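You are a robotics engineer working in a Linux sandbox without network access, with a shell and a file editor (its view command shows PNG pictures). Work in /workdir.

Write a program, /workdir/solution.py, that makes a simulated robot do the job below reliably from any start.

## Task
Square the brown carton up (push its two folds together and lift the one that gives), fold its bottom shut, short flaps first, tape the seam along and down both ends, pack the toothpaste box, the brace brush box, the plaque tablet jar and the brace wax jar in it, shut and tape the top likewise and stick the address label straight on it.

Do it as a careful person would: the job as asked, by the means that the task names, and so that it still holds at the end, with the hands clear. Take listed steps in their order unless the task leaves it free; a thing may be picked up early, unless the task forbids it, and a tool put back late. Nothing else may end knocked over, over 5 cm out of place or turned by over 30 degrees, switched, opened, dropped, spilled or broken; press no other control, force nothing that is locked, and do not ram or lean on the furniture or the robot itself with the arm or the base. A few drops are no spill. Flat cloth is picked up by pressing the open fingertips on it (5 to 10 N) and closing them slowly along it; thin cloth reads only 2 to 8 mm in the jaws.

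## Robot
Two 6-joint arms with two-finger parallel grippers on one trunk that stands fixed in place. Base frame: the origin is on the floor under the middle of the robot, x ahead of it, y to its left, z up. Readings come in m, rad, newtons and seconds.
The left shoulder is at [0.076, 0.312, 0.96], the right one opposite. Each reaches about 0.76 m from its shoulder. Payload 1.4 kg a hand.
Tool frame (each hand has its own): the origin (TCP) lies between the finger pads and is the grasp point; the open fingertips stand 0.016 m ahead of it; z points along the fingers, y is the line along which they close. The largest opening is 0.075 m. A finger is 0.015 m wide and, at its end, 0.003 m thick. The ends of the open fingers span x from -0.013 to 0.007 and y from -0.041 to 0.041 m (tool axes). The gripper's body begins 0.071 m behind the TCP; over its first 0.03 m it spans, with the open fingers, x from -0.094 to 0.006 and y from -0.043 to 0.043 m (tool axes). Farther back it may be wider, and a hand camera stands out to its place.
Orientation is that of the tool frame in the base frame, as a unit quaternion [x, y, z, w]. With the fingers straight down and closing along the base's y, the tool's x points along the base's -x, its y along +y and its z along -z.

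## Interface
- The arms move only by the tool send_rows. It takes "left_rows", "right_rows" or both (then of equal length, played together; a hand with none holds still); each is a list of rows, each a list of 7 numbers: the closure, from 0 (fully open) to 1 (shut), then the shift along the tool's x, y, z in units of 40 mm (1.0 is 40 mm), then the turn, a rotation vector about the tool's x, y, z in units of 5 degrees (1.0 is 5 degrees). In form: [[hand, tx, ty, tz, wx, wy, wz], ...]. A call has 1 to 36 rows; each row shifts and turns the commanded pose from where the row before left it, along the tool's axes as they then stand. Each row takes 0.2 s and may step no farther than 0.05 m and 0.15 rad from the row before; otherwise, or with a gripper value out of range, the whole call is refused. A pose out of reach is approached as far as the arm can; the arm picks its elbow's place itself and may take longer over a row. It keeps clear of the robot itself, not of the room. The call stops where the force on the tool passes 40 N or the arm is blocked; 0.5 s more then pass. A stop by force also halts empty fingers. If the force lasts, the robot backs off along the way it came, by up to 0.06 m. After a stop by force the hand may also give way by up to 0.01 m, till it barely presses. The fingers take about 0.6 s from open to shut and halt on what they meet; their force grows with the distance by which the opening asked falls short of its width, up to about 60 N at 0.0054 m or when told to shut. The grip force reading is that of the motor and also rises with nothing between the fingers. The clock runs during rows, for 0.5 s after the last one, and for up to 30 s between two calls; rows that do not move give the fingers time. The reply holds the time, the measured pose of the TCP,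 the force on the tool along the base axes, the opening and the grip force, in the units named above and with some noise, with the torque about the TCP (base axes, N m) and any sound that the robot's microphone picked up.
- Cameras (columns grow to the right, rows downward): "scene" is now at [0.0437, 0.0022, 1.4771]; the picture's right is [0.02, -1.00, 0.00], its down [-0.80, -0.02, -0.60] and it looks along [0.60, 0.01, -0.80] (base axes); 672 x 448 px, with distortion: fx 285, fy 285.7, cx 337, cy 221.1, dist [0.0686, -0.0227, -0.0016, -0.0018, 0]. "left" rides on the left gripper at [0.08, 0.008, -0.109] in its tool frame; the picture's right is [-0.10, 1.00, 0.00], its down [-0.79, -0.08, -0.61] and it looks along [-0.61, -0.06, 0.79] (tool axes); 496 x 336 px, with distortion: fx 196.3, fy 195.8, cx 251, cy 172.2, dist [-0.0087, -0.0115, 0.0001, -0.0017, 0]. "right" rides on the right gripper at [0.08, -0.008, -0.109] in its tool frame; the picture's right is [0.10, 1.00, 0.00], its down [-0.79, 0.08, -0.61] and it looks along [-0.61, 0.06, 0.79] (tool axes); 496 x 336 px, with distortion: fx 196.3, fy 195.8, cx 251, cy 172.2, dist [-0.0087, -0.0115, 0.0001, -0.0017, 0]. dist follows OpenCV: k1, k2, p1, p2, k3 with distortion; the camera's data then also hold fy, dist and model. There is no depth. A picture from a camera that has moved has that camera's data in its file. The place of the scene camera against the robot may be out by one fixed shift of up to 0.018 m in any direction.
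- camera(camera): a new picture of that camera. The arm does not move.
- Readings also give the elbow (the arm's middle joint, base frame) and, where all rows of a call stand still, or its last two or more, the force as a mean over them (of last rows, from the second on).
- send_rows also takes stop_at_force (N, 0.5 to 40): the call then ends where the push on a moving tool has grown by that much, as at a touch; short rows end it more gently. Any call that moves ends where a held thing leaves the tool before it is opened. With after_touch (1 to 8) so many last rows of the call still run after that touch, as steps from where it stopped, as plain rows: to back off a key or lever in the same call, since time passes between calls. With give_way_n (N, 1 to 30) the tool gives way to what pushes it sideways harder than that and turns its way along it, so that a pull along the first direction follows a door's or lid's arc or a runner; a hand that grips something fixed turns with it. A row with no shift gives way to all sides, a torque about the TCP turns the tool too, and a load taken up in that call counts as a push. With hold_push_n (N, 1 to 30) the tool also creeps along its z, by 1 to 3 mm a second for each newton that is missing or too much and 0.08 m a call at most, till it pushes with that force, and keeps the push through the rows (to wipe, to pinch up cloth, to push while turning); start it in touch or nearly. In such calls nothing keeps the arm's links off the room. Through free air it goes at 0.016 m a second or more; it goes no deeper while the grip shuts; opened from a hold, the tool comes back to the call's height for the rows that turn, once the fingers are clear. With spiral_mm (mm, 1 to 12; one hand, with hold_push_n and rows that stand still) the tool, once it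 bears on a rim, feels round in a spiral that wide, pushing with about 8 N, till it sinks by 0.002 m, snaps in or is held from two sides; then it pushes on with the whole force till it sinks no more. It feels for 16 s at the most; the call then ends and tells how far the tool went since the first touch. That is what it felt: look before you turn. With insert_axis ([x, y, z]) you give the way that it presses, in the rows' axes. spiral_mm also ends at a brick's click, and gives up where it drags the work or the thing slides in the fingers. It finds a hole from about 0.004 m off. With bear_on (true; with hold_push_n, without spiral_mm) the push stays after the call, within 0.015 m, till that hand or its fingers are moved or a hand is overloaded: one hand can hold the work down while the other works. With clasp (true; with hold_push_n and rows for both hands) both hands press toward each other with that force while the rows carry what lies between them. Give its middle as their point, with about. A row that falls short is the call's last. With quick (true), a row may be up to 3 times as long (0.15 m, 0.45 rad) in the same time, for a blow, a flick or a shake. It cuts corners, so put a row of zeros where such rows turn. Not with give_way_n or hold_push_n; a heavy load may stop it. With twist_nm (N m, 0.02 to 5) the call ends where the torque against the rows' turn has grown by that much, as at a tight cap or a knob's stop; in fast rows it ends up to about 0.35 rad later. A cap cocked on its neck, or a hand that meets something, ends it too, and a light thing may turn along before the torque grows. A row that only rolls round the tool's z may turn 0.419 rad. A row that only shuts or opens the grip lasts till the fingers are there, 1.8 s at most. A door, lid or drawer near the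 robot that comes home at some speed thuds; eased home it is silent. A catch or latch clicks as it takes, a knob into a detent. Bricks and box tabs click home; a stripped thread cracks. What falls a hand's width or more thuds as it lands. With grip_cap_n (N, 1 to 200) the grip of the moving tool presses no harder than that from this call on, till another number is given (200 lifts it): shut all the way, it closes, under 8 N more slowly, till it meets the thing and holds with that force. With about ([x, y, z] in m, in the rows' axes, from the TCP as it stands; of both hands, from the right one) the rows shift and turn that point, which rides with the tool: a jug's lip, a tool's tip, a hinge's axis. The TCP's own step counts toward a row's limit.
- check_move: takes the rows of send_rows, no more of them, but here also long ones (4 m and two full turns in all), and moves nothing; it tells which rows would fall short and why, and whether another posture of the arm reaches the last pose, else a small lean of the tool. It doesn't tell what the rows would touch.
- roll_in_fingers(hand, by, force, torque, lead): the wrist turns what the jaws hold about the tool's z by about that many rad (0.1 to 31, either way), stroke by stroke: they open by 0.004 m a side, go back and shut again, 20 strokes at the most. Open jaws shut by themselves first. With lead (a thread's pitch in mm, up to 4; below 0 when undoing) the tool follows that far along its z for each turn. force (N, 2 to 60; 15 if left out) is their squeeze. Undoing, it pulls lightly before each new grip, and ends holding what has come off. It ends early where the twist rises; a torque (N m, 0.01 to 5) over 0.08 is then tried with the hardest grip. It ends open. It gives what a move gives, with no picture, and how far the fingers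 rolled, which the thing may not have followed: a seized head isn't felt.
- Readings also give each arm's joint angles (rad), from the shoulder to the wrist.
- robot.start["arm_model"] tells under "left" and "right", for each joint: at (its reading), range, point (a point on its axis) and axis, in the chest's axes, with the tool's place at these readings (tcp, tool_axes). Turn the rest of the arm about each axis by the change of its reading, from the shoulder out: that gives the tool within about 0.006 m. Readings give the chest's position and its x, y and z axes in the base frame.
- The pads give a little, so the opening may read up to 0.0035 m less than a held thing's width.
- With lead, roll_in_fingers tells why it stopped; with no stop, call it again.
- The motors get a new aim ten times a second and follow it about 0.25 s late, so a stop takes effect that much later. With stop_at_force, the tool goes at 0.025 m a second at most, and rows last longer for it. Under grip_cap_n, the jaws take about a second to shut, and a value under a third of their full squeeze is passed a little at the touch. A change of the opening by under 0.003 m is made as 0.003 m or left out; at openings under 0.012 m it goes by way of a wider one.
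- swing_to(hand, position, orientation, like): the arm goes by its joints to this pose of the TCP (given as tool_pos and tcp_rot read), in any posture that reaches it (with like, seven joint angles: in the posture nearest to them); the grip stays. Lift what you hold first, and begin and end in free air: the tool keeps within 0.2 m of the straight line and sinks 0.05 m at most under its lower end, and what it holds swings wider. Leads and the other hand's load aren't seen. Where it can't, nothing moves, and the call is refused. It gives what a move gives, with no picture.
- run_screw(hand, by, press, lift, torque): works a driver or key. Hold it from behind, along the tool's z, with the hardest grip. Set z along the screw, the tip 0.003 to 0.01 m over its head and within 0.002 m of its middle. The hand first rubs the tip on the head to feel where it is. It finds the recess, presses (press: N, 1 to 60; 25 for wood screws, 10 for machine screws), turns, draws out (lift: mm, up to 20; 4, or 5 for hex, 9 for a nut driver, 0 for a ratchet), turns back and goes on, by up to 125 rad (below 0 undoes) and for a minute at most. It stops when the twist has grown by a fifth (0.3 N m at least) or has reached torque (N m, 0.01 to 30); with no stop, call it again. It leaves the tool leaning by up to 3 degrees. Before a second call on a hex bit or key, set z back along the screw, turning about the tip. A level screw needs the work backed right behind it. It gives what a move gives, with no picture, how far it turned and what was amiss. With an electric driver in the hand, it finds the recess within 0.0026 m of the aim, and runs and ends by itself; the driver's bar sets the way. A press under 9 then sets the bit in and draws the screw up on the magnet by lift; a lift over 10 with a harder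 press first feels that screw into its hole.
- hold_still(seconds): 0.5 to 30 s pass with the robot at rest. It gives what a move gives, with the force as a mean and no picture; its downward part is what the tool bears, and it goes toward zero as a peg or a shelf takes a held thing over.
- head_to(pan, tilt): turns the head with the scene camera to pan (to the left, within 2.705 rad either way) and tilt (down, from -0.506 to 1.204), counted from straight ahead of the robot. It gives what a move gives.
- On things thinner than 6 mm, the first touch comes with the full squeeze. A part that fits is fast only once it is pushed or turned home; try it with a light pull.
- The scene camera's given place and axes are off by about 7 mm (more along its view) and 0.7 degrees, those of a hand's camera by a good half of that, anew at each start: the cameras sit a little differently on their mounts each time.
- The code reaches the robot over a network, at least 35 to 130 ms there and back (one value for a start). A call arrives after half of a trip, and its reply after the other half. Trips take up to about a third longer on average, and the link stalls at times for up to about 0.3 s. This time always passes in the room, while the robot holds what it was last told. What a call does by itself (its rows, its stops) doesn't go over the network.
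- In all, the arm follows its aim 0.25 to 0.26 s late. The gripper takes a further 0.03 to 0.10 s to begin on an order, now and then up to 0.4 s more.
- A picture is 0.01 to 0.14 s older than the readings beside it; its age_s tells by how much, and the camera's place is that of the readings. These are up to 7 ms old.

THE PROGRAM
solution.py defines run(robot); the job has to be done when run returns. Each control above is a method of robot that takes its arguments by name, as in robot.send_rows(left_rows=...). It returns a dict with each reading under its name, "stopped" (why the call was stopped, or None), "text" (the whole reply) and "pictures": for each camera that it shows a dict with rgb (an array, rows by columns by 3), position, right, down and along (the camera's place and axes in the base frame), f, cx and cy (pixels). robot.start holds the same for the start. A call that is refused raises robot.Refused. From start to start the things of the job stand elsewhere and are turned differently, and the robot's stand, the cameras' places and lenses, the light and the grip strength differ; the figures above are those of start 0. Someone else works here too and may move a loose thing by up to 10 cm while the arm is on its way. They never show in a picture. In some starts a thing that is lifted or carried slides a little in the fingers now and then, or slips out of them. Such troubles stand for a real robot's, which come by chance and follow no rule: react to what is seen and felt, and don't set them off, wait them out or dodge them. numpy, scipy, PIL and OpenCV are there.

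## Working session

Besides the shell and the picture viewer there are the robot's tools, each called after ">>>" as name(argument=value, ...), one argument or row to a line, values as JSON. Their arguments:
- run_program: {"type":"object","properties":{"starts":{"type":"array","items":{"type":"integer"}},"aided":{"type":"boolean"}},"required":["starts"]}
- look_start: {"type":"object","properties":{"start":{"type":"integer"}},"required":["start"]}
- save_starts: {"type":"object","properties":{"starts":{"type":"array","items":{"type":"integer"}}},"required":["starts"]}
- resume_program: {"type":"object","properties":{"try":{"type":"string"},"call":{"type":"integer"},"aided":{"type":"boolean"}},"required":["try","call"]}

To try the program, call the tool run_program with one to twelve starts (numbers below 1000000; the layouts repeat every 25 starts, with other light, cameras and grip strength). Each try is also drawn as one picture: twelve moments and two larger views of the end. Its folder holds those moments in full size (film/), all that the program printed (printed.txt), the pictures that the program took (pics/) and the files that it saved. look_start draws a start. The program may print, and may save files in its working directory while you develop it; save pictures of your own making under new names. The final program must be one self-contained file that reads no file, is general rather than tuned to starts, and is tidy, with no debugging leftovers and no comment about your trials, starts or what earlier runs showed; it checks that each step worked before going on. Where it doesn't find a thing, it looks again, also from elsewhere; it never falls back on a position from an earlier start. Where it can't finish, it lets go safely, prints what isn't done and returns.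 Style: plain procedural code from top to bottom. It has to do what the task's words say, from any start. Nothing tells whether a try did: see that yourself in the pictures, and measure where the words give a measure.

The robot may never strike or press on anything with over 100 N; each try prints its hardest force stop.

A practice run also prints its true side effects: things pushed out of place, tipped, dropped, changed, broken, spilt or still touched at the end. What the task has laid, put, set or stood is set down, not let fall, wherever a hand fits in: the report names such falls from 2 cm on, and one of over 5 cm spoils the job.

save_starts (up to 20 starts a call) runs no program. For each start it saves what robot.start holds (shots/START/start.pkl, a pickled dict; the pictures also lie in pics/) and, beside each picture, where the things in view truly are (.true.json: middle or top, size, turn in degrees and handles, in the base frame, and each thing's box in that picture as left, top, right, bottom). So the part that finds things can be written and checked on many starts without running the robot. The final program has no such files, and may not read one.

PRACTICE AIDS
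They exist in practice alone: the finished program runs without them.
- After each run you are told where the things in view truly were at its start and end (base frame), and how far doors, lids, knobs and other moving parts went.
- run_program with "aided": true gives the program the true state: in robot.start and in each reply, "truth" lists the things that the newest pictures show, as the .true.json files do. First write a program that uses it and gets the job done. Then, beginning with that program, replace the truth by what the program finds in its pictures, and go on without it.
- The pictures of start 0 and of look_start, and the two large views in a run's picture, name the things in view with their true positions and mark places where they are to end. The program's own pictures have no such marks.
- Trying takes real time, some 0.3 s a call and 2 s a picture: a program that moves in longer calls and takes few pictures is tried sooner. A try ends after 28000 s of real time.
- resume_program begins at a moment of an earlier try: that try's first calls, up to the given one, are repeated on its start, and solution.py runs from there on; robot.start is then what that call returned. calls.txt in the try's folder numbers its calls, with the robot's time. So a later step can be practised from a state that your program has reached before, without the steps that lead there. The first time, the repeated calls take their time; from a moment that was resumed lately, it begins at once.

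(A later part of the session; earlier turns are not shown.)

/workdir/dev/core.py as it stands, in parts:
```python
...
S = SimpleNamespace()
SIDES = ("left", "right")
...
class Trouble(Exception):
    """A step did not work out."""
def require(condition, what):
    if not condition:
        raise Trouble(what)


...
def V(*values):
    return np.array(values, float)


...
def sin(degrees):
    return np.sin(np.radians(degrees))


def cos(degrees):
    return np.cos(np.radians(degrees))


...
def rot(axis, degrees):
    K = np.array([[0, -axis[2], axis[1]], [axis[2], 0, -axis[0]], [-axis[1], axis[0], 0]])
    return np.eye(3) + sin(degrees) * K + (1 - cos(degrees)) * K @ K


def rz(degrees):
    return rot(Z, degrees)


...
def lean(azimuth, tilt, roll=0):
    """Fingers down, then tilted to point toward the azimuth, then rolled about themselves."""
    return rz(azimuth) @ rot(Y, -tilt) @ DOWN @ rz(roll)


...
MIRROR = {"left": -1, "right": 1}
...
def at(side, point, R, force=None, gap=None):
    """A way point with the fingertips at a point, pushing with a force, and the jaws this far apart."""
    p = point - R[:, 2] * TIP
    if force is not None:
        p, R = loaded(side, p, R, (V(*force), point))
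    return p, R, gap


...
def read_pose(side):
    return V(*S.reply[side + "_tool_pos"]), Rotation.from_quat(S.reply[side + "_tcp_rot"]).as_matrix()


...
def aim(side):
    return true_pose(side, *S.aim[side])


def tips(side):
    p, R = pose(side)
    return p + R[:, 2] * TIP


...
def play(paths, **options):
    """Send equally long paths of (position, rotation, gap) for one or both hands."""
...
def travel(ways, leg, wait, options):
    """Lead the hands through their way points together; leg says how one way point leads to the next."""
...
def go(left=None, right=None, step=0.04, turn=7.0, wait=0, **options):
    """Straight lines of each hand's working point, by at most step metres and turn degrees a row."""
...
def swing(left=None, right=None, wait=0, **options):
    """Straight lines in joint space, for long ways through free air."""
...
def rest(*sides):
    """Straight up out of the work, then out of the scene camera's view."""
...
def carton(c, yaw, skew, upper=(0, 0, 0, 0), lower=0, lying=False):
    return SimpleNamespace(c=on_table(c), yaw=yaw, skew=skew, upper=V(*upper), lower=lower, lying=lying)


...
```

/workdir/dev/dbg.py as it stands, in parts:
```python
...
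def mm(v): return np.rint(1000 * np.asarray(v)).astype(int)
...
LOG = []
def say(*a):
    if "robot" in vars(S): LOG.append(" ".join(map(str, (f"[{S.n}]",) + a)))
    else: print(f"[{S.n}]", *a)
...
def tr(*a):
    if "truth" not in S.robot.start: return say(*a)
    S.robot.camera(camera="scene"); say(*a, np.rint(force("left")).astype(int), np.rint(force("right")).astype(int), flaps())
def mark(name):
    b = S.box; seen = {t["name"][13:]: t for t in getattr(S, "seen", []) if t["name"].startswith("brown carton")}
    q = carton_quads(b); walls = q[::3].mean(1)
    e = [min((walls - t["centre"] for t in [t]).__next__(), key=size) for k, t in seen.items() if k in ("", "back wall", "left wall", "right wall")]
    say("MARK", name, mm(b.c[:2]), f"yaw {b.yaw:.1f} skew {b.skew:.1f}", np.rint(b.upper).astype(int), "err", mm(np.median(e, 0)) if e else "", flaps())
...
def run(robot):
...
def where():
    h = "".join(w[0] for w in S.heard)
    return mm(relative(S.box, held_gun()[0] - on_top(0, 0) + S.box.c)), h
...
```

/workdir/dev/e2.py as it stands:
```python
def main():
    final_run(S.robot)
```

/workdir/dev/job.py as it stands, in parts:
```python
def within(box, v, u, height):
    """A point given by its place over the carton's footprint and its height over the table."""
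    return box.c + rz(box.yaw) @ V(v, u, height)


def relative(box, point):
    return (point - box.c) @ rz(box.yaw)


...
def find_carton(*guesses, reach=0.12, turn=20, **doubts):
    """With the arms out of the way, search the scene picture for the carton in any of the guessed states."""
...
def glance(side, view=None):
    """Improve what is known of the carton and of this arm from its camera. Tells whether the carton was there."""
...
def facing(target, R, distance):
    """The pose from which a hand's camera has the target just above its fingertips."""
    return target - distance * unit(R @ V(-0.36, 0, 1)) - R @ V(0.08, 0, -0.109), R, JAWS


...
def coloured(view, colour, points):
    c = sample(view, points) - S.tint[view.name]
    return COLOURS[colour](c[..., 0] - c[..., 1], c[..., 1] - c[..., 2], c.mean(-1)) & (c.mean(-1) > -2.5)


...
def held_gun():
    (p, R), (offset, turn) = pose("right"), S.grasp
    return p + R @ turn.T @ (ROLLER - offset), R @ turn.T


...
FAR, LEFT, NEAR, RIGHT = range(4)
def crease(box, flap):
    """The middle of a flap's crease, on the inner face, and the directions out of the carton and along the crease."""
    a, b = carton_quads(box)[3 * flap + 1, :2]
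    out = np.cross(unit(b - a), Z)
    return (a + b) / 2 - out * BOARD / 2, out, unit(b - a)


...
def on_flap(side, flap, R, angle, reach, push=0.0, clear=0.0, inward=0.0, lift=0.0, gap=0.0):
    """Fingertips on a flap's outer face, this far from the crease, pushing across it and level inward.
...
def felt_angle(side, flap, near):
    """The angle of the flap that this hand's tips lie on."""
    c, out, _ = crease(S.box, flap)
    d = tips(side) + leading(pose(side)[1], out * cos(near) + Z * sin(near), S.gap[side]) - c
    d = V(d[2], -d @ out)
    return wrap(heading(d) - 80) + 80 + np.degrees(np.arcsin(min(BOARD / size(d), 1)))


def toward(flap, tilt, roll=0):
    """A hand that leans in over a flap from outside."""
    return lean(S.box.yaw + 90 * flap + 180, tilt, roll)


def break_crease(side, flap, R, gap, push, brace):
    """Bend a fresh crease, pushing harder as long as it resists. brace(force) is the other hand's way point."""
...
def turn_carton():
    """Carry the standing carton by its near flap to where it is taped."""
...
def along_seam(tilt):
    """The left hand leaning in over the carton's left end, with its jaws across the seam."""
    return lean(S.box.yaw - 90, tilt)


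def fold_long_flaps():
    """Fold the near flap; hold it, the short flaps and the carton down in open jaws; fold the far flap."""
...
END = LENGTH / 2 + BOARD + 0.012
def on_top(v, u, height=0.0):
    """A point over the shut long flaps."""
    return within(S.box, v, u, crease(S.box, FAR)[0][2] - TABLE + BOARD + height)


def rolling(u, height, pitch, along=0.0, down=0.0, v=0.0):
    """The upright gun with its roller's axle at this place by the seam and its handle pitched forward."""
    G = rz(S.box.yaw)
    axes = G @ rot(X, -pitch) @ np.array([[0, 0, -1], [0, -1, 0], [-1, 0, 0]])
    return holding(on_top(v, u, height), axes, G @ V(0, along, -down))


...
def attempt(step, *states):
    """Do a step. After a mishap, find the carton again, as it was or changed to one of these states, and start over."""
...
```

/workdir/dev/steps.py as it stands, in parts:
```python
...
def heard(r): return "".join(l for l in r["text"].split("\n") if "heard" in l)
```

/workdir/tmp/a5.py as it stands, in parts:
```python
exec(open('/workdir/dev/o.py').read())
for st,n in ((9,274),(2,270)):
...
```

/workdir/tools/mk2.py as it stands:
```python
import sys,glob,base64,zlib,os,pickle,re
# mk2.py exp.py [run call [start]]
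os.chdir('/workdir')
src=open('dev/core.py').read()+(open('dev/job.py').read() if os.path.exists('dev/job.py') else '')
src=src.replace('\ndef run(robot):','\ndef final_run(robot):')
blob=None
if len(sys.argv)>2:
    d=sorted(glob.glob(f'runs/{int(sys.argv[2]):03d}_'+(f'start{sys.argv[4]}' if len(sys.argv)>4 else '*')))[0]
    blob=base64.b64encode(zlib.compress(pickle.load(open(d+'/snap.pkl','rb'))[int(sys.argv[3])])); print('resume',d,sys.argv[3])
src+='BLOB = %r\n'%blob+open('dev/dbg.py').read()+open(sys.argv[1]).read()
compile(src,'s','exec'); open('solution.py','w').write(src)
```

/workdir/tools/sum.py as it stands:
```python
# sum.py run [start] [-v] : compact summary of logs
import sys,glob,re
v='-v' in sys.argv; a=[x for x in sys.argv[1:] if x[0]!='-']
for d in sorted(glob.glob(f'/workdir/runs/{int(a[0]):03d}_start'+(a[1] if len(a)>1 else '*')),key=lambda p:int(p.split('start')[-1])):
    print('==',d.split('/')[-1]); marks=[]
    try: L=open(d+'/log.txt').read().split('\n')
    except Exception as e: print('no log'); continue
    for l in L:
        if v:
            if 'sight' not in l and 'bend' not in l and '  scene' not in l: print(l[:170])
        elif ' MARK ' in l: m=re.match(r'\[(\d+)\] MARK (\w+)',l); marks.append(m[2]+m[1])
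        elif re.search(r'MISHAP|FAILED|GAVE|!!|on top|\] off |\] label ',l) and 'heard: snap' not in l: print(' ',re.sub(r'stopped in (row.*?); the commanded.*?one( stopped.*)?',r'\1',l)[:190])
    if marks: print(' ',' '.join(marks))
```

```bash
cd /workdir && cat > tools/ed.py <<'E'
class Ed:
    def __init__(s,p): s.p='/workdir/dev/'+p+'.py'; s.s=open(s.p).read()
    def __call__(s,a,b,n=1):
        assert s.s.count(a)==n,(a,s.s.count(a)); s.s=s.s.replace(a,b); s.save()
    def span(s,a,b,new):
        i=s.s.index(a); j=s.s.index(b,i); s.s=s.s[:i]+new+s.s[j:]; s.save()
    def save(s): open(s.p,'w').write(s.s)
E
python3 - <<'E'
import sys; sys.path.insert(0,'tools')
from ed import Ed
c=Ed('core')
c.span('        short = S.reply["stopped"] or','def travel(','''        text, stopped = S.reply["text"], S.reply["stopped"]
        S.heard += re.findall(r"\\b(rip|snap)\\b", text)
        cut = stopped or ("out of reach" in text and "out of reach")
        for side, (end, gap) in ends.items():
            S.aim[side], S.gap[side] = read_pose(side) if cut else end, gap
        if cut:
            short = re.search(r"row (\\d+) \\(.*short by ([\\d.]+) m", text)
            emptied = re.search(r"row (\\d+) \\((\\w+) hand\\): the held thing left", cut)
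            if short and not stopped and float(short[2]) < 0.015:
                done = int(short[1])
            elif emptied and not S.held[emptied[2]]:
                done = int(emptied[1]) - 1
            else:
                if emptied:
                    S.held[emptied[2]] = None
                raise Trouble(f"a move was cut short ({cut})")
            return go(**{side: path[first + done:] for side, path in paths.items()}, step=0.045, turn=8, **options)


''')
c('''    """Send equally long paths of (position, rotation, gap) for one or both hands."""
''','''    """Send equally long paths of (position, rotation, gap) for one or both hands.

    The path goes on after a row that fell a little short, and after empty fingers have brushed something.
    """
''')
j=Ed('job')
j('''def on_flap(side, flap, R, angle, reach, push=0.0, clear=0.0, inward=0.0, lift=0.0, gap=0.0):
    """Fingertips on a flap's outer face, this far from the crease, pushing across it and level inward.

    Short flaps are pushed a little toward the long diagonal, which squares a skewed carton instead of collapsing it.
    """
    c, out, along = crease(S.box, flap)
    c = c + flap % 2 * 0.0012 * (S.box.skew - 90) * along
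''','''def on_flap(side, flap, R, angle, reach, push=0.0, clear=0.0, inward=0.0, lift=0.0, gap=0.0):
    """Fingertips on a flap's outer face, this far from the crease, pushing across it and level inward.

    Short flaps are pushed toward the long diagonal, which squares a skewed carton instead of collapsing it.
    """
    c, out, along = crease(S.box, flap)
    c = c + flap % 2 * np.interp(S.box.skew, [90, 97, 100, 120], [0, 0.008, 0.022, 0.028]) * along
''')
j('''        if angle < before + 7:
            push = min(push + 1.5, most)
    raise Trouble("a flap does not fold")
''','''        if angle < before + 7:
            push = min(push + 1.5, most)
    require(angle > 45, "a flap does not fold")
''')
j.span('def fold_short_flaps():','def turn_carton(','''def break_short_creases():
    """Bend one short flap after the other with the pads of open jaws, while the other hand backs the carton."""
    flaps, G = {"left": LEFT, "right": RIGHT}, rz(S.box.yaw)
    turns = {s: G @ rot(Y, -25) @ G.T @ toward(flaps[s], 12, 90 * MIRROR[s]) for s in SIDES}

    def astride(side, angle, reach, **how):
        return on_flap(side, flaps[side], turns[side], angle, reach, gap=0.055, **how)

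    left, right = S.box.upper[[LEFT, RIGHT]]
    if min(left, right) > 17:
        return
    swing(**{s: astride(s, 0, 0.057, clear=0.02, lift=0.05) for s in SIDES})
    if right < 17:
        go(right=astride("right", 0, 0.057, clear=0.018), left=astride("left", 0, 0.026, clear=0.018), step=0.02)
        break_crease("right", RIGHT, turns["right"], 0.055, 6, lambda force: astride("left", 0, 0.026, inward=force))
        go(right=[astride("right", 50, 0.055), astride("right", 35, 0.05, clear=0.004)],
           left=[astride("left", 0, 0.026), astride("left", 0, 0.035, clear=0.01)], step=0.01)
    go(right=astride("right", 35, 0.024, clear=0.006), left=astride("left", 0, 0.057, clear=0.01), step=0.01)
    break_crease("left", LEFT, turns["left"], 0.055, 6, lambda force: astride("right", 35, 0.024, inward=force))
    go(left=[astride("left", 45, 0.055), astride("left", 30, 0.057, clear=0.01), astride("left", 30, 0.057, clear=0.01, lift=0.05)],
       right=[astride("right", 35, 0.024), astride("right", 30, 0.04, clear=0.01), astride("right", 30, 0.057, clear=0.01, lift=0.05)], step=0.012); tr("broken")
    box = recheck(variant(upper=V(0, 28, 0, 26), skew=min(S.box.skew, 95)), flaps=(3, 8, 3, 8))
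    require(min(box.upper[[LEFT, RIGHT]]) > 15, "the short flaps do not bend")


def fold_short_flaps():
    """Overbend both short flaps together so that they rest level."""
    flaps = {"left": LEFT, "right": RIGHT}

    def way(side, angle, **how):
        tilt = np.interp(angle, [55, 90, 115, 135, 150, 168], [50, 40, 35, 28, 21, 15])
        return on_flap(side, flaps[side], toward(flaps[side], tilt), angle, 0.048, **how)

    break_short_creases(); mark("broken")
    swing(**{s: way(s, 28, clear=0.02, lift=0.05) for s in SIDES})
    go(**{s: way(s, 28, clear=0.015) for s in SIDES}, step=0.02)
    go(**{s: [way(s, 35)] + [way(s, angle, push=3) for angle in (55, 70, 85, 100, 120)] for s in SIDES}, step=0.006); tr("120", [round(felt_angle(s, flaps[s], 120)) for s in SIDES])
    go(**{s: [way(s, 135, push=4), way(s, 150, push=5), way(s, 168, push=6)] for s in SIDES}, step=0.004); tr("168", [round(felt_angle(s, flaps[s], 160)) for s in SIDES])
    go(**{s: [way(s, angle) for angle in (155, 140, 120, 100, 80)] + [way(s, 70, clear=0.015, lift=0.07)] for s in SIDES}, step=0.01)
    box = recheck(variant(upper=V(0, 87, 0, 87), skew=93), flaps=(4, 8, 4, 8))
    require(min(box.upper[[LEFT, RIGHT]]) > 80, "the short flaps do not stay down")


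''')
j('''    box = find_carton(carton(c, yaw, box.skew, box.upper, box.lower), reach=0.04)
''','''    box = recheck(variant(c=c, yaw=yaw))
''')
j.span('def fold_long_flaps():','# ---------------------------------------------------------------- taping','''def on_far_flap(angle, reach, **how):
    return on_flap("left", FAR, along_seam(30), angle, reach, gap=0.04, **how)


def fold_near_flap():
    """The right hand folds the near flap while the left one backs the carton at the far flap."""
    R, far = toward(NEAR, 50, -90), on_far_flap

    def near(angle, reach, **how):
        return on_flap("right", NEAR, R, angle, reach, **how)

    if S.box.upper[NEAR] > 38:
        return
    swing(left=far(0, 0.057, clear=0.018, lift=0.05), right=near(0, 0.057, clear=0.03, lift=0.04))
    go(left=far(0, 0.026, clear=0.018), right=near(0, 0.057, clear=0.018), step=0.02)
    break_crease("right", NEAR, R, 0, 8, lambda force: far(0, 0.026, inward=force))
    go(right=[near(80, 0.055, push=5), near(90, 0.052, push=8)], left=[far(0, 0.026), far(0, 0.035, clear=0.01)], step=0.005); tr("near down")
    go(right=[near(70, 0.052, clear=0.005), near(50, 0.052, clear=0.012), near(50, 0.052, clear=0.02, lift=0.05)],
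       left=[far(0, 0.057, clear=0.015), far(0, 0.057, clear=0.02, lift=0.05)], step=0.01)
    box = recheck(variant(upper=V(0, 88, 52, 88)), flaps=(4, 3, 8, 3))
    require(box.upper[NEAR] > 38, "the near flap does not stay folded")


def fold_far_flap():
    """The right hand's open jaws hold the near flap, the short flaps and the carton down; the left hand folds the far flap."""
    R, far = toward(NEAR, 35, -90), on_far_flap

    def hold(lift=0.0, away=0.0, down=0.0, inward=0.0):
        c, out, _ = crease(S.box, NEAR)
        point = c + (0.003 + away - 0.025 * cos(35)) * out + (0.004 + lift - 0.025 * sin(35)) * Z
        return at("right", point, R, -inward * out - down * Z, gap=0.05)

    if S.box.upper[FAR] > 38:
        return
    swing(left=far(0, 0.057, clear=0.018, lift=0.05), right=hold(0.09, 0.02))
    go(left=far(0, 0.057, clear=0.015), right=hold(0.05, 0.015), step=0.02)
    go(right=[hold(0.02, 0.014, 3), hold(0.003, 0.01, 10), hold(down=14)], step=0.005); tr("cradle", mm(relative(S.box, tips("right"))))
    require(tips("right")[2] < crease(S.box, NEAR)[0][2], "the near flap does not go down")
    break_crease("left", FAR, along_seam(30), 0.04, 8, lambda force: hold(down=14, inward=0.8 * force))
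    go(left=[far(75, 0.05, push=5), far(90, 0.045, push=9)], right=hold(down=12), step=0.005); tr("far down", round(felt_angle("left", FAR, 90)))
    go(left=[far(70, 0.04, clear=0.005), far(50, 0.05, clear=0.01), far(50, 0.05, clear=0.02, lift=0.05)],
       right=[hold(0.01, 0.005, 5), hold(0.04, 0.015), hold(0.09, 0.03)], step=0.01)
    box = recheck(variant(upper=V(50, 88, 52, 88)), flaps=(10, 3, 6, 3))
    require(min(box.upper[[FAR, NEAR]]) > 35, "the long flaps do not stay folded")


''')
j('''def recheck():
    find_carton(S.box, reach=0.04)
    inspect()


def inspect():
    """Look at the carton from both hands."""
    for side, s in MIRROR.items():
        swing(**{side: facing(within(S.box, 0, 0, 0.12), lean(50 * s, 25), 0.33)}, wait=1)
        require(glance(side), "the carton has moved")
''','''def variant(**changes):
    return SimpleNamespace(**{**vars(S.box), **changes})


def recheck(*guesses, reach=0.05, **doubts):
    """Find the opened carton in the scene picture, then look at it from both hands."""
    find_carton(*guesses, reach=reach, **doubts)
    for side, s in MIRROR.items():
        swing(**{side: facing(within(S.box, 0, 0, 0.12), lean(50 * s, 25), 0.33)}, wait=1)
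        require(glance(side), "the carton has moved")
    return S.box
''')
j('''    find_carton(carton(within(box, 0, slid + 0.005, 0), box.yaw, max(235 - bent, 99), lying=True), reach=0.04, skew=6); say("  felt", round(bent), mm(slid), mm(S.box.c), round(S.box.skew))
    inspect()
    require(S.box.skew < 106,''','''    box = recheck(variant(c=within(box, 0, slid + 0.005, 0), skew=max(235 - bent, 99)), skew=6); say("  felt", round(bent), mm(slid))
    require(box.skew < 106,''')
j('''        return inspect()
''','''        return
''')
j('''    find_carton(carton(goal, yaw, box.skew + 4 * (not lower), lower=lower), reach=0.06, skew=4)
    inspect()
''','''    recheck(carton(goal, yaw, box.skew + 4 * (not lower), lower=lower), reach=0.06, skew=4)
''')
j('''            guesses = [SimpleNamespace(**{**vars(S.box), **state}) for state in states]
            find_carton(S.box, *guesses, flaps=0.3 if S.box.skew > 165 else 6); mark("again")
''','''            if find_carton(S.box, *[variant(**state) for state in states]).skew < 165:
                recheck(S.box, flaps=8, skew=4); mark("again")
''')
j('''    attempt(fold_long_flaps, *[{"upper": V(far, 88, near, 88)} for far, near in ((0, 25), (0, 50), (25, 50), (50, 50))]); mark("long")
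''','''    attempt(fold_near_flap, *[{"upper": V(0, 88, near, 88)} for near in (25, 50)]); mark("near")
    attempt(fold_far_flap, *[{"upper": V(far, 88, 50, 88)} for far in (25, 50)]); mark("far")
''')
j('attempt(recheck); mark("filled")','attempt(lambda: recheck(S.box)); mark("filled")')
j('''rolling(-END + 0.006, 0.02, -3), rolling(-0.096, 0.02, 0)],
       step=0.005)''','''rolling(-END + 0.006, 0.02, -3)], step=0.005)''')
j('''    go(right=[rolling(-0.096, 0.008, 0), rolling(-0.096, 0.01, 0, 0, 6)], step=0.004); tr("land", *where())
''','''    for u in (-0.089, -0.076):
        go(right=[rolling(u, 0.02, 0), rolling(u, 0.008, 0), rolling(u, 0.01, 0, 0, 6)], step=0.004); tr("land", *where())
        if held_gun()[0][2] > on_top(0, 0)[2] - 0.003:
            break
        go(right=[rolling(-END - 0.003, 0.006, -5), rolling(-END + 0.006, 0.025, -3)], step=0.005)
''')
j('''    shut, sprung = (carton(box.c, box.yaw, box.skew, (angle, 90, angle, 90), box.lower) for angle in (90, 50))
    box = find_carton(shut, sprung, reach=0.04, flaps=(3, 1, 3, 1))
    require(min(box.upper) > 80 and S.heard.count("rip") > 12, "the tape does not hold")
''','''    find_carton(variant(upper=np.full(4, 90.0)), reach=0.04, flaps=1)
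    seam = np.array([on_top(v, u) for v in (-0.008, 0.008) for u in np.linspace(-0.09, 0.09, 19)]); say("  seam", coloured(S.view, "orange", seam).mean())
    require(coloured(S.view, "orange", seam).mean() > 0.9 and S.heard.count("rip") > 12, "the tape does not hold")
''')
j('''    box, S.taped = S.box, True
''','''    S.taped = True
''')
E
python3 tools/mk2.py dev/e2.py
```

```text
(no output)
```

>>> run_program(
  starts=[2,9],
  aided=true,
)

```text
start 2: the program ran to its end; ended at 354 s after 225 calls; force stops 0; side effects: none; picture: runs/089_start2/film.png
truly, at the start (base frame, m): brown carton middle [0.43, -0.012, 0.742], turned -77.0 degrees; toothpaste box middle [0.558, 0.24, 0.759], turned -90.0 degrees; brown carton inside top [0.387, -0.022, 0.813], turned -77.0 degrees; brace brush box middle [0.475, 0.24, 0.755], turned -90.0 degrees; plaque tablet jar middle [0.38, 0.28, 0.764], turned -90.0 degrees; brace wax jar middle [0.38, 0.202, 0.76], turned -90.0 degrees; address label middle [0.426, -0.485, 0.815], turned -94.0 degrees; brown carton back bottom flap middle [0.377, -0.167, 0.751], turned to 0.0 degrees (shut 90.0, open 0.0); brown carton front bottom flap middle [0.346, -0.031, 0.742], turned to 0.0 degrees (shut 90.0, open 0.0); brown carton left bottom flap middle [0.343, -0.001, 0.748], turned to 0.0 degrees (shut 90.0, open 0.0); brown carton back wall middle [0.461, -0.148, 0.751], turned to 178.0 degrees (shut 90.0, open 0.0); brown carton left wall middle [0.424, 0.017, 0.748], turned to 2.0 degrees (shut 90.0, open 0.0); folded teal t-shirt middle [0.444, 0.482, 0.792], turned -90.0 degrees; folded teal t-shirt middle [0.445, 0.483, 0.771], turned -89.0 degrees; brown carton back top flap middle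 [0.545, -0.129, 0.751], turned to 0.0 degrees (shut 90.0, open 0.0); brown carton front top flap middle [0.514, 0.007, 0.742], turned to 0.0 degrees (shut 90.0, open 0.0)
truly, at the end (base frame, m): brown carton middle [0.357, 0.03, 0.861], turned -77.0 degrees; toothpaste box middle [0.557, 0.244, 0.759], turned -90.0 degrees; brown carton inside top [0.427, 0.046, 0.906], turned -77.0 degrees; brace brush box middle [0.475, 0.244, 0.755], turned -90.0 degrees; plaque tablet jar middle [0.379, 0.283, 0.764], turned -90.0 degrees; brace wax jar middle [0.38, 0.205, 0.76], turned -90.0 degrees; address label middle [0.426, -0.485, 0.815], turned -94.0 degrees; folded teal t-shirt middle [0.444, 0.482, 0.792], turned -90.0 degrees; folded teal t-shirt middle [0.445, 0.483, 0.771], turned -89.0 degrees; folded teal t-shirt middle [0.449, 0.476, 0.75], turned -91.0 degrees; label feeder middle [0.457, -0.487, 0.777], turned -94.0 degrees; brown carton left wall middle [0.405, 0.142, 0.861], turned to 87.2 degrees (shut 90.0, open 0.0); white goods tray middle [0.459, 0.244, 0.745], turned -90.0 degrees; brown carton left bottom flap middle [0.411, 0.107, 0.907], turned to 91.7 degrees (shut 90.0, open 0.0); red tape gun middle [0.494, -0.332, 0.769], turned 0.0 degrees; brown carton front bottom flap middle [0.358, 0.03, 0.948], turned to 1.3 degrees (shut 90.0, open 0.0)
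truly, parts that move: brown carton back bottom flap turns from 90 (shut) to 0 (open) degrees: 0 at the start, -20.9 to 0 on the way, -5 at the end; brown carton front bottom flap turns from 90 (shut) to 0 (open) degrees: 0 at the start, -2.1 to 2 on the way, 1.3 at the end; brown carton left bottom flap turns from 90 (shut) to 0 (open) degrees: 0 at the start, 0 to 163.7 on the way, 91.7 at the end; brown carton back wall turns from 90 (shut) to 0 (open) degrees: 178 at the start, 45 to 178 on the way, 92.8 at the end; brown carton left wall turns from 90 (shut) to 0 (open) degrees: 2 at the start, 2 to 135 on the way, 87.2 at the end; brown carton back top flap turns from 90 (shut) to 0 (open) degrees: 0 at the start, 0 to 1.5 on the way, 1.1 at the end; brown carton front top flap turns from 90 (shut) to 0 (open) degrees: 0 at the start, -0.4 to 1.3 on the way, -0.2 at the end; brown carton left top flap turns from 90 (shut) to 0 (open) degrees: 0 at the start, 0 to 3 on the way, 1.4 at the end
Stopped because a move was cut short (out of reach). Not done: shutting and taping its bottom, packing it, shutting and taping its top, labelling it.

start 9: the program ran to its end; ended at 479 s after 478 calls; force stops 0; side effects: pk carton front bottom is still touched; picture: runs/089_start9/film.png
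truly, at the start (base frame, m): brown carton middle [0.381, -0.007, 0.742], turned -86.0 degrees; toothpaste box middle [0.508, 0.24, 0.759], turned -90.0 degrees; brown carton inside top [0.337, -0.01, 0.813], turned -86.0 degrees; brace brush box middle [0.425, 0.24, 0.755], turned -90.0 degrees; plaque tablet jar middle [0.33, 0.28, 0.764], turned -90.0 degrees; brace wax jar middle [0.33, 0.202, 0.76], turned -90.0 degrees; address label middle [0.422, -0.474, 0.815], turned -89.0 degrees; brown carton back bottom flap middle [0.304, -0.152, 0.751], turned to 0.0 degrees (shut 90.0, open 0.0); white goods tray middle [0.41, 0.24, 0.745], turned -90.0 degrees; brown carton front bottom flap middle [0.295, -0.012, 0.742], turned to 0.0 degrees (shut 90.0, open 0.0); brown carton left bottom flap middle [0.297, 0.018, 0.748], turned to 0.0 degrees (shut 90.0, open 0.0); brown carton back wall middle [0.39, -0.146, 0.751], turned to 178.0 degrees (shut 90.0, open 0.0); brown carton left wall middle [0.379, 0.023, 0.748], turned to 2.0 degrees (shut 90.0, open 0.0); brown carton back top flap middle [0.476, -0.141, 0.751], turned to 0.0 degrees (shut 90.0, open 0.0); folded teal t-shirt middle [0.394, 0.482, 0.792], turned -90.0 degrees; brown carton front top flap middle [0.467, -0.001, 0.742], turned to 0.0 degrees (shut 90.0, open 0.0)
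truly, at the end (base frame, m): brown carton middle [0.345, -0.016, 0.861], turned -60.0 degrees; brown carton inside top [0.407, 0.019, 0.906], turned -60.0 degrees; brace brush box middle [0.425, 0.24, 0.755], turned -90.0 degrees; plaque tablet jar middle [0.33, 0.28, 0.764], turned -90.0 degrees; brace wax jar middle [0.33, 0.202, 0.76], turned -90.0 degrees; address label middle [0.422, -0.474, 0.815], turned -89.0 degrees; brown carton front bottom flap middle [0.344, -0.017, 0.948], turned to -1.5 degrees (shut 90.0, open 0.0); brown carton left bottom flap middle [0.375, 0.073, 0.908], turned to 91.0 degrees (shut 90.0, open 0.0); brown carton right bottom flap middle [0.443, -0.04, 0.908], turned to 90.9 degrees (shut 90.0, open 0.0); brown carton back bottom flap middle [0.476, 0.051, 0.948], turned to -4.8 degrees (shut 90.0, open 0.0); brown carton left wall middle [0.359, 0.105, 0.861], turned to 87.2 degrees (shut 90.0, open 0.0); brown carton right wall middle [0.46, -0.072, 0.861], turned to 87.2 degrees (shut 90.0, open 0.0); brown carton back wall middle [0.473, 0.049, 0.861], turned to 92.8 degrees (shut 90.0, open 0.0); brown carton front top flap middle [0.345, -0.016, 0.775], turned to -0.3 degrees (shut 90.0, open 0.0); brown carton left top flap middle [0.359, 0.105, 0.779], turned to 0.0 degrees (shut 90.0, open 0.0); brown carton right top flap middle [0.46, -0.072, 0.779], turned to -0.0 degrees (shut 90.0, open 0.0)
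truly, parts that move: brown carton back bottom flap turns from 90 (shut) to 0 (open) degrees: 0 at the start, -20.7 to 0 on the way, -4.8 at the end; brown carton front bottom flap turns from 90 (shut) to 0 (open) degrees: 0 at the start, -1.8 to 0.6 on the way, -1.5 at the end; brown carton left bottom flap turns from 90 (shut) to 0 (open) degrees: 0 at the start, 0 to 164 on the way, 91 at the end; brown carton back wall turns from 90 (shut) to 0 (open) degrees: 178 at the start, 45 to 178 on the way, 92.8 at the end; brown carton left wall turns from 90 (shut) to 0 (open) degrees: 2 at the start, 2 to 135 on the way, 87.2 at the end; brown carton back top flap turns from 90 (shut) to 0 (open) degrees: 0 at the start, 0 to 1.8 on the way, 1.5 at the end; brown carton front top flap turns from 90 (shut) to 0 (open) degrees: 0 at the start, -0.3 to 1.2 on the way, -0.3 at the end; brown carton left top flap turns from 90 (shut) to 0 (open) degrees: 0 at the start, 0 to 0 on the way, 0 at the end
'go:289', 'travel:280', 'play:263', 'go:289', 'travel:280', 'play:263', 'go:289', 'travel:280', 'play:263', 'go:289', 'travel:280', 'play:263', 'go:289', 'travel:280', 'play:263', 'go:289', 'travel:280', 'play:263', 'go:289', 'travel:280', 'play:263', 'go:289', 'travel:280', 'play:263', 'go:289', 'travel:280', 'play:263', 'go:289', 'travel:280', 'play:263', 'go:289', 'travel:280', 'play:263', 'go:289', 'travel:280', 'play:263', 'go:289', 'travel:280', 'play:263', 'go:289', 'travel:280', 'play:263', 'go:289', 'travel:280', 'play:263', 'go:289', 'travel:280', 'play:263', 'go:289', 'travel:280', 'play:263', 'go:289', 'travel:280', 'play:263', 'go:289', 'travel:280', 'play:263', 'go:289', 'travel:280', 'play:263', 'go:289', 'travel:280', 'play:263', 'go:289', 'travel:280', 'play:263',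 'go:289', 'travel:280', 'play:263', 'go:289', 'travel:280', 'play:263', 'go:289', 'travel:280', 'play:263', 'go:289', 'travel:280', 'play:263', 'go:289', 'travel:280', 'play:263', 'go:289', 'travel:280', 'play:263', 'go:289', 'travel:280', 'play:263', 'go:289', 'travel:280', 'play:263', 'go:289', 'travel:280', 'play:263', 'go:289', 'travel:280', 'play:263', 'go:289', 'travel:280', 'play:263', 'go:289', 'travel:280', 'play:263', 'go:289', 'travel:280', 'play:263', 'go:289', 'travel:280', 'play:263', 'go:289', 'travel:280', 'play:263', 'go:289', 'travel:280', 'play:263', 'go:289', 'travel:280', 'play:263', 'go:289', 'travel:280', 'play:263', 'go:289', 'travel:280', 'play:263', 'go:289', 'travel:280', 'play:263', 'go:289', 'travel:280', 'play:263', 'go:289', 'travel:280', 'play:263', 'go:289', 'travel:280', 'play:263', 'go:289', 'travel:280', 'play:263', 'go:289', 'travel:280', 'play:263', 'go:289', 'travel:280', 'play:263', 'go:289', 'travel:280', 'play:263', 'go:289', 'travel:280', 'play:263', 'go:289', 'travel:280', 'play:263', 'go:289', 'travel:280', 'play:263', 'go:289', 'travel:280', 'play:263', 'go:289', 'travel:280', 'play:263', 'go:289', 'travel:280', 'play:263', 'go:289', 'travel:280', 'play:263', 'go:289', 'travel:280', 'play:263', 'go:289', 'travel:280', 'play:263', 'go:289', 'travel:280', 'play:263', 'go:289', 'travel:280', 'play:263', 'go:289', 'travel:280', 'play:263', 'go:289', 'travel:280', 'play:263', 'go:289', 'travel:280', 'play:263', 'go:289', 'travel:280', 'play:263', 'go:289', 'travel:280', 'play:263', 'go:289', 'travel:280', 'play:244', 'g:1631', 'call:66', 'dump:181', '_iterencode:435', '_iterencode_dict:409', '_iterencode_dict:409', '_iterencode_list:323']
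```

```bash
cd /workdir && python3 tools/sum.py 89 2 | cut -c1-230 | head -20; grep -n "!!" runs/089_start9/log.txt | head -6 | cut -c1-260;  grep "MARK" runs/089_start9/log.txt | tail -4; grep -A3 "MARK broken\|MARK stand" runs/089_start2/log.txt | cut -c1-150; grep "bend 1\|120\|168" runs/089_start2/log.txt | cut -c1-140
```

```text
== 089_start2
  [85] !! row 5 (left hand): the held thing left the tool
  [159] !!  left hand out of reach, approached as far as the arm can: row 6 (row 6: the arm would meet the other arm; short by 0.007 m and 0.052 rad)
  [160] !!  left hand out of reach, approached as far as the arm can: row 1 (row 1: the arm would meet the other arm; short by 0.034 m and 0.14 rad)
  [160] MISHAP a move was cut short (out of reach) turn_carton:1105
  [178] !!  left hand out of reach, approached as far as the arm can: row 3 (row 3: the arm would meet the other arm; short by 0.007 m and 0.035 rad)
  [179] !!  left hand out of reach, approached as far as the arm can: row 1 (row 1: the arm would meet the other arm; short by 0.027 m and 0.087 rad)
  [179] MISHAP a move was cut short (out of reach) turn_carton:1105
  [197] !!  left hand out of reach, approached as far as the arm can: row 1 (row 1: the arm would meet the other arm; short by 0.011 m and 0.07 rad)
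  [198] !!  left hand out of reach, approached as far as the arm can: row 2 (row 2: the arm would meet the other arm; short by 0.011 m and 0.07 rad)
  [199] !!  left hand out of reach, approached as far as the arm can: row 1 (row 1: the arm would meet the other arm; short by 0.013 m and 0.07 rad)
  [200] !!  left hand out of reach, approached as far as the arm can: row 1 (row 1: the arm would meet the other arm; short by 0.019 m and 0.087 rad)
  [200] MISHAP a move was cut short (out of reach) turn_carton:1105
  [218] !!  left hand out of reach, approached as far as the arm can: row 10 (row 10: the arm would meet the other arm; short by 0.007 m and 0.052 rad)
  [219] !!  left hand out of reach, approached as far as the arm can: row 1 (row 1: the arm would meet the other arm; short by 0.038 m and 0.087 rad)
  [219] MISHAP a move was cut short (out of reach) turn_carton:1105
  [225] GAVE UP a move was cut short (out of reach)
  cal19 square81 stand100 broken140 short153 again172 again191 again212
55:[133] !!  left hand out of reach, approached as far as the arm can: row 5 (row 5: the arm would meet the other arm; short by 0.003 m and 0.017 rad)
56:[134] !!  left hand out of reach, approached as far as the arm can: row 1 (row 1: the arm would meet the other arm; short by 0.027 m and 0.087 rad)
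65:[152] !!  left hand out of reach, approached as far as the arm can: row 2 (row 2: the arm would meet the other arm; short by 0.011 m and 0.052 rad)
66:[153] !!  left hand out of reach, approached as far as the arm can: row 1 (row 1: the arm would meet the other arm; short by 0.012 m and 0.07 rad)
67:[154] !!  left hand out of reach, approached as far as the arm can: row 1 (row 1: the arm would meet the other arm; short by 0.013 m and 0.07 rad)
68:[155] !!  left hand out of reach, approached as far as the arm can: row 1 (row 1: the arm would meet the other arm; short by 0.013 m and 0.07 rad)
[78] MARK stand [417  10] yaw 10.4 skew 103.5 [-5 -1  2  0] err [2 2 0] BBF=-5 LW=75 |[343  13 861] -79 90
[114] MARK broken [419  12] yaw 18.0 skew 90.5 [-6 29  2 26] err [1 3 0] BBF=-5 LBF=29 LW=89 RBF=26 |[349 -12 861] -72 90
[127] MARK short [419  15] yaw 18.1 skew 92.2 [-7 90  1 91] err [0 2 0] BBF=-5 FBF=-2 LBF=91 LW=87 RBF=91 |[350  -7 861] -72 90
[146] MARK again [403  16] yaw 26.1 skew 92.3 [-7 89  3 90] err [1 2 0] BBF=-5 FBF=-2 LBF=91 LW=87 RBF=91 |[336 -15 861] -64 90
[100] MARK stand [416  13] yaw 10.7 skew 103.8 [-7 -1  2  0] err [-9 -5  0] BBF=-5 LW=76 |[353  22 861] -79 90
[105] bend 3 6.0 16 [  8 -65 227] [-14  71 205] [-3  4 -2] [-1 -5  0] BBF=-5 LBF=6 LW=94 RBF=12 |[358  -2 861] -80 90
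[107] bend 3 6.0 27 [ 11 -54 225] [-15  72 205] [1 2 1] [ 0 -4  4] BBF=-5 LBF=6 LW=94 RBF=22 |[359  -1 861] -79 90
[109] bend 3 5.5 35 [ 15 -48 220] [-14  74 205] [-1  2 -1] [-1 -3  3] BBF=-5 LBF=6 LW=93 RBF=30 |[361   1 861] -78 90
--
[140] MARK broken [424  13] yaw 17.3 skew 94.2 [-7 28  2 24] err [-9 -4  0] BBF=-5 LBF=29 LW=86 RBF=24 |[363   0 861] -72 90
[144] 120 [116, 117] [ 1 -2  4] [-3 -1  3] BBF=-5 FBF=-2 LBF=113 LW=87 RBF=113 |[366  -3 861] -72 90
[146] 168 [172, 174] [ 0 -5  2] [1 7 3] BBF=-5 FBF=-2 LBF=164 LW=87 RBF=164 |[365  -1 861] -73 90
[149]   scene ['37/62', '36/61', '25/51', '33/59', '27/54'] 0.65
[122] bend 1 6.0 19 [-20  62 234] [ 19 -61 198] [-2  2  1] [ 2 -4  1] BBF=-5 LBF=13 LW=87 RBF=32 |[365   2 862] -73 90
[124] bend 1 6.0 33 [-21  48 228] [ 19 -61 198] [-2  5  1] [ 2 -2  1] BBF=-5 LBF=27 LW=87 RBF=32 |[364   1 861] -73 90
[126] bend 1 5.1 42 [-21  39 223] [ 19 -62 198] [1 3 4] [ 0 -2  0] BBF=-5 LBF=37 LW=87 RBF=32 |[364   1 861] -73 90
[128] bend 1 4.4 51 [-21  33 216] [ 19 -63 199] [-1  3  4] [2 0 2] BBF=-5 LBF=46 LW=87 RBF=30 |[364   1 861] -73 90
[130] bend 1 3.9 57 [-23  29 211] [ 20 -65 199] [0 0 4] [ 0 -1 -1] BBF=-5 LBF=53 LW=87 RBF=28 |[363   0 861] -72 90
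[132] bend 1 4.9 64 [-24  27 205] [ 20 -65 199] [2 1 2] [ 0 -1  1] BBF=-5 LBF=60 LW=87 RBF=28 |[363   0 861] -72 90
[144] 120 [116, 117] [ 1 -2  4] [-3 -1  3] BBF=-5 FBF=-2 LBF=113 LW=87 RBF=113 |[366  -3 861] -72 90
[146] 168 [172, 174] [ 0 -5  2] [1 7 3] BBF=-5 FBF=-2 LBF=164 LW=87 RBF=164 |[365  -1 861] -73 90
[168]   scene ['44/68', '38/62', '42/67', '43/67', '43/67'] 0.58
[212]   sight right 63/0.54/120 [ 0  0 -1] [0.1 0.  0.1] [0 0]
```

```bash
cd /workdir && python3 - <<'E'
import sys; sys.path.insert(0,'tools')
from ed import Ed
c=Ed('core')
c('def play(paths, **options):','def play(paths, excuses=3, **options):')
c('if short and not stopped and float(short[2]) < 0.015:','if excuses and short and not stopped and float(short[2]) < 0.015:')
c('elif emptied and not S.held[emptied[2]]:','elif excuses and emptied and not S.held[emptied[2]]:')
c('''            return go(**{side: path[first + done:] for side, path in paths.items()}, step=0.045, turn=8, **options)
''','''            remainder = {side: path[first + done:] or path[-1:] for side, path in paths.items()}
            return go(**remainder, step=0.045, turn=8, excuses=excuses - 1, **options)
''')
j=Ed('job')
j('''        require(glance(side), "the carton has moved")
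    return S.box
''','''        require(glance(side), "the carton has moved")
    rest()
    return S.box
''')
d=Ed('dbg'); d('print(LOG[-1])','print(LOG[-1][:400])')
E
python3 tools/mk2.py dev/e2.py
```

```text
(no output)
```

>>> run_program(
  starts=[2,9],
  aided=true,
)

```text
start 2: the program ran to its end; ended at 1249 s after 663 calls; force stops 0; side effects: pk label is still touched; picture: runs/090_start2/film.png
truly, at the start (base frame, m): brown carton middle [0.43, -0.012, 0.742], turned -77.0 degrees; toothpaste box middle [0.558, 0.24, 0.759], turned -90.0 degrees; brown carton inside top [0.387, -0.022, 0.813], turned -77.0 degrees; brace brush box middle [0.475, 0.24, 0.755], turned -90.0 degrees; plaque tablet jar middle [0.38, 0.28, 0.764], turned -90.0 degrees; brace wax jar middle [0.38, 0.202, 0.76], turned -90.0 degrees; address label middle [0.426, -0.485, 0.815], turned -94.0 degrees; brown carton back bottom flap middle [0.377, -0.167, 0.751], turned to 0.0 degrees (shut 90.0, open 0.0); brown carton front bottom flap middle [0.346, -0.031, 0.742], turned to 0.0 degrees (shut 90.0, open 0.0); brown carton left bottom flap middle [0.343, -0.001, 0.748], turned to 0.0 degrees (shut 90.0, open 0.0); brown carton back wall middle [0.461, -0.148, 0.751], turned to 178.0 degrees (shut 90.0, open 0.0); brown carton left wall middle [0.424, 0.017, 0.748], turned to 2.0 degrees (shut 90.0, open 0.0); folded teal t-shirt middle [0.444, 0.482, 0.792], turned -90.0 degrees; folded teal t-shirt middle [0.445, 0.483, 0.771], turned -89.0 degrees; brown carton back top flap middle [0.545, -0.129, 0.751], turned to 0.0 degrees (shut 90.0, open 0.0); brown carton front top flap middle [0.514, 0.007, 0.742], turned to 0.0 degrees (shut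 90.0, open 0.0)
truly, at the end (base frame, m): brown carton middle [0.519, 0.054, 0.792], turned -36.0 degrees; brown carton inside top [0.476, -0.004, 0.748], turned -36.0 degrees; address label middle [0.234, -0.442, 0.942], turned -34.0 degrees; folded teal t-shirt middle [0.444, 0.482, 0.792], turned -90.0 degrees; folded teal t-shirt middle [0.445, 0.483, 0.771], turned -89.0 degrees; label feeder middle [0.457, -0.487, 0.777], turned -94.0 degrees; folded teal t-shirt middle [0.449, 0.476, 0.75], turned -91.0 degrees; red tape gun middle [0.445, -0.326, 0.769], turned 3.0 degrees; white goods tray middle [0.46, 0.24, 0.745], turned -90.0 degrees
truly, parts that move: brown carton back bottom flap turns from 90 (shut) to 0 (open) degrees: 0 at the start, -21.6 to 90.4 on the way, 90 at the end; brown carton front bottom flap turns from 90 (shut) to 0 (open) degrees: 0 at the start, -1.5 to 90.4 on the way, 90 at the end; brown carton left bottom flap turns from 90 (shut) to 0 (open) degrees: 0 at the start, 0 to 163.8 on the way, 89.8 at the end; brown carton back wall turns from 90 (shut) to 0 (open) degrees: 178 at the start, 45 to 178 on the way, 92.8 at the end; brown carton left wall turns from 90 (shut) to 0 (open) degrees: 2 at the start, 2 to 135 on the way, 87.2 at the end; brown carton back top flap turns from 90 (shut) to 0 (open) degrees: 0 at the start, -0.1 to 90.4 on the way, 90.3 at the end; brown carton front top flap turns from 90 (shut) to 0 (open) degrees: 0 at the start, -14.1 to 90.4 on the way, 90.3 at the end; brown carton left top flap turns from 90 (shut) to 0 (open) degrees: 0 at the start, 0 to 164.3 on the way, 91.2 at the end
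Stopped because the carton has moved. Not done: labelling it.

start 9: the program ran to its end; ended at 1357 s after 703 calls; force stops 0; side effects: none; picture: runs/090_start9/film.png
truly, at the start (base frame, m): brown carton middle [0.381, -0.007, 0.742], turned -86.0 degrees; toothpaste box middle [0.508, 0.24, 0.759], turned -90.0 degrees; brown carton inside top [0.337, -0.01, 0.813], turned -86.0 degrees; brace brush box middle [0.425, 0.24, 0.755], turned -90.0 degrees; plaque tablet jar middle [0.33, 0.28, 0.764], turned -90.0 degrees; brace wax jar middle [0.33, 0.202, 0.76], turned -90.0 degrees; address label middle [0.422, -0.474, 0.815], turned -89.0 degrees; brown carton back bottom flap middle [0.304, -0.152, 0.751], turned to 0.0 degrees (shut 90.0, open 0.0); white goods tray middle [0.41, 0.24, 0.745], turned -90.0 degrees; brown carton front bottom flap middle [0.295, -0.012, 0.742], turned to 0.0 degrees (shut 90.0, open 0.0); brown carton left bottom flap middle [0.297, 0.018, 0.748], turned to 0.0 degrees (shut 90.0, open 0.0); brown carton back wall middle [0.39, -0.146, 0.751], turned to 178.0 degrees (shut 90.0, open 0.0); brown carton left wall middle [0.379, 0.023, 0.748], turned to 2.0 degrees (shut 90.0, open 0.0); brown carton back top flap middle [0.476, -0.141, 0.751], turned to 0.0 degrees (shut 90.0, open 0.0); folded teal t-shirt middle [0.394, 0.482, 0.792], turned -90.0 degrees; brown carton front top flap middle [0.467, -0.001, 0.742], turned to 0.0 degrees (shut 90.0, open 0.0)
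truly, at the end (base frame, m): brown carton middle [0.501, 0.058, 0.792], turned -36.0 degrees; brown carton inside top [0.459, 0.0, 0.748], turned -36.0 degrees; address label middle [0.429, -0.018, 0.845], turned 53.0 degrees; folded teal t-shirt middle [0.394, 0.482, 0.792], turned -90.0 degrees; folded teal t-shirt middle [0.395, 0.483, 0.771], turned -89.0 degrees; folded teal t-shirt middle [0.399, 0.476, 0.75], turned -91.0 degrees; label feeder middle [0.454, -0.473, 0.777], turned -89.0 degrees; red tape gun middle [0.41, -0.31, 0.769], turned 6.0 degrees; white goods tray middle [0.41, 0.24, 0.745], turned -90.0 degrees
truly, parts that move: brown carton back bottom flap turns from 90 (shut) to 0 (open) degrees: 0 at the start, -20.3 to 90.4 on the way, 90.2 at the end; brown carton front bottom flap turns from 90 (shut) to 0 (open) degrees: 0 at the start, -1.5 to 90.5 on the way, 90.1 at the end; brown carton left bottom flap turns from 90 (shut) to 0 (open) degrees: 0 at the start, 0 to 163.6 on the way, 89.8 at the end; brown carton back wall turns from 90 (shut) to 0 (open) degrees: 178 at the start, 45 to 178 on the way, 92.8 at the end; brown carton left wall turns from 90 (shut) to 0 (open) degrees: 2 at the start, 2 to 135 on the way, 87.2 at the end; brown carton back top flap turns from 90 (shut) to 0 (open) degrees: 0 at the start, -0.9 to 90.3 on the way, 90.3 at the end; brown carton front top flap turns from 90 (shut) to 0 (open) degrees: 0 at the start, -16.5 to 90.3 on the way, 90.3 at the end; brown carton left top flap turns from 90 (shut) to 0 (open) degrees: 0 at the start, 0 to 163.3 on the way, 90.5 at the end
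The carton is packed, taped and labelled.
```

```bash
cd /workdir; python3 tools/sum.py 90 | cut -c1-260 | head -50
```

```text
== 090_start2
  [281] off [ -3 142 -61] rrrrrrrrrrrrrrs [ 2  0 14] [ 0 -2 -4] BBF=90 FBF=90 LBF=91 LW=87 RBF=91 |[434 -66 861] -33 90
  [348] !! row 5 (left hand): the held thing left the tool
  [597] off [ -2 145 -61] rsrrrrrrrrrrrrrrrsrrs [ 0  0 14] [-1 -3 -3] BTF=90 FTF=90 LTF=91 LW=87 RTF=91 |[519  54 792] -36 90
  [633] MISHAP the label is not in the fingers stick_label:1514
  [644] MISHAP the carton has moved stick_label:1509
  [651] MISHAP the carton has moved stick_label:1509
  [660] MISHAP the carton has moved stick_label:1509
  [663] GAVE UP the carton has moved
  cal19 square94 stand113 broken150 short164 turn180 near203 far226 tape291 tumble344 stand364 toothpaste382 brace401 plaque420 brace439 filled446 broken479 short493 turn509 near530 far555 tape607 gun620
== 090_start9
  [250] off [  1 140 -56] rs [ 0  0 15] [ 1  0 -3] BBF=90 FBF=53 LBF=92 LW=93 RBF=92 |[411 -75 861] -37 90
  [260] MISHAP the tape does not hold tape:1257
  [310] off [ -1 141 -58] rrrrrrrrrrrrrrrs [ 0  1 15] [ 1  0 -3] BBF=90 FBF=90 LBF=92 LW=87 RBF=92 |[407 -81 861] -36 90
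  [364] !! row 5 (left hand): the held thing left the tool
  [406] MISHAP the brace brush box was missed pack:1446 pick:1403
  [635] off [ -1 140 -59] rsrrrrrrrrrrrrrrrsrs [ 0  1 14] [ 0 -2 -5] BTF=90 FTF=90 LTF=90 LW=87 RTF=90 |[501  58 792] -36 90
  [688] label [-36  17 105] -1 0 [0.844, 0.845] [-2 -1  0] [1 0 0]  |[501  58 792] -36 90
  [690] MISHAP the carton has moved check_label:1533
  [702]   on top (array([-31,  17,   0]), np.float64(-0.5))
  cal19 square61 stand80 broken117 short131 turn147 near170 far197 again268 tape320 tumble360 stand380 toothpaste398 again417 brace435 plaque454 brace473 filled480 broken515 short529 turn545 near568 far595 tape645 gun658 again700
```

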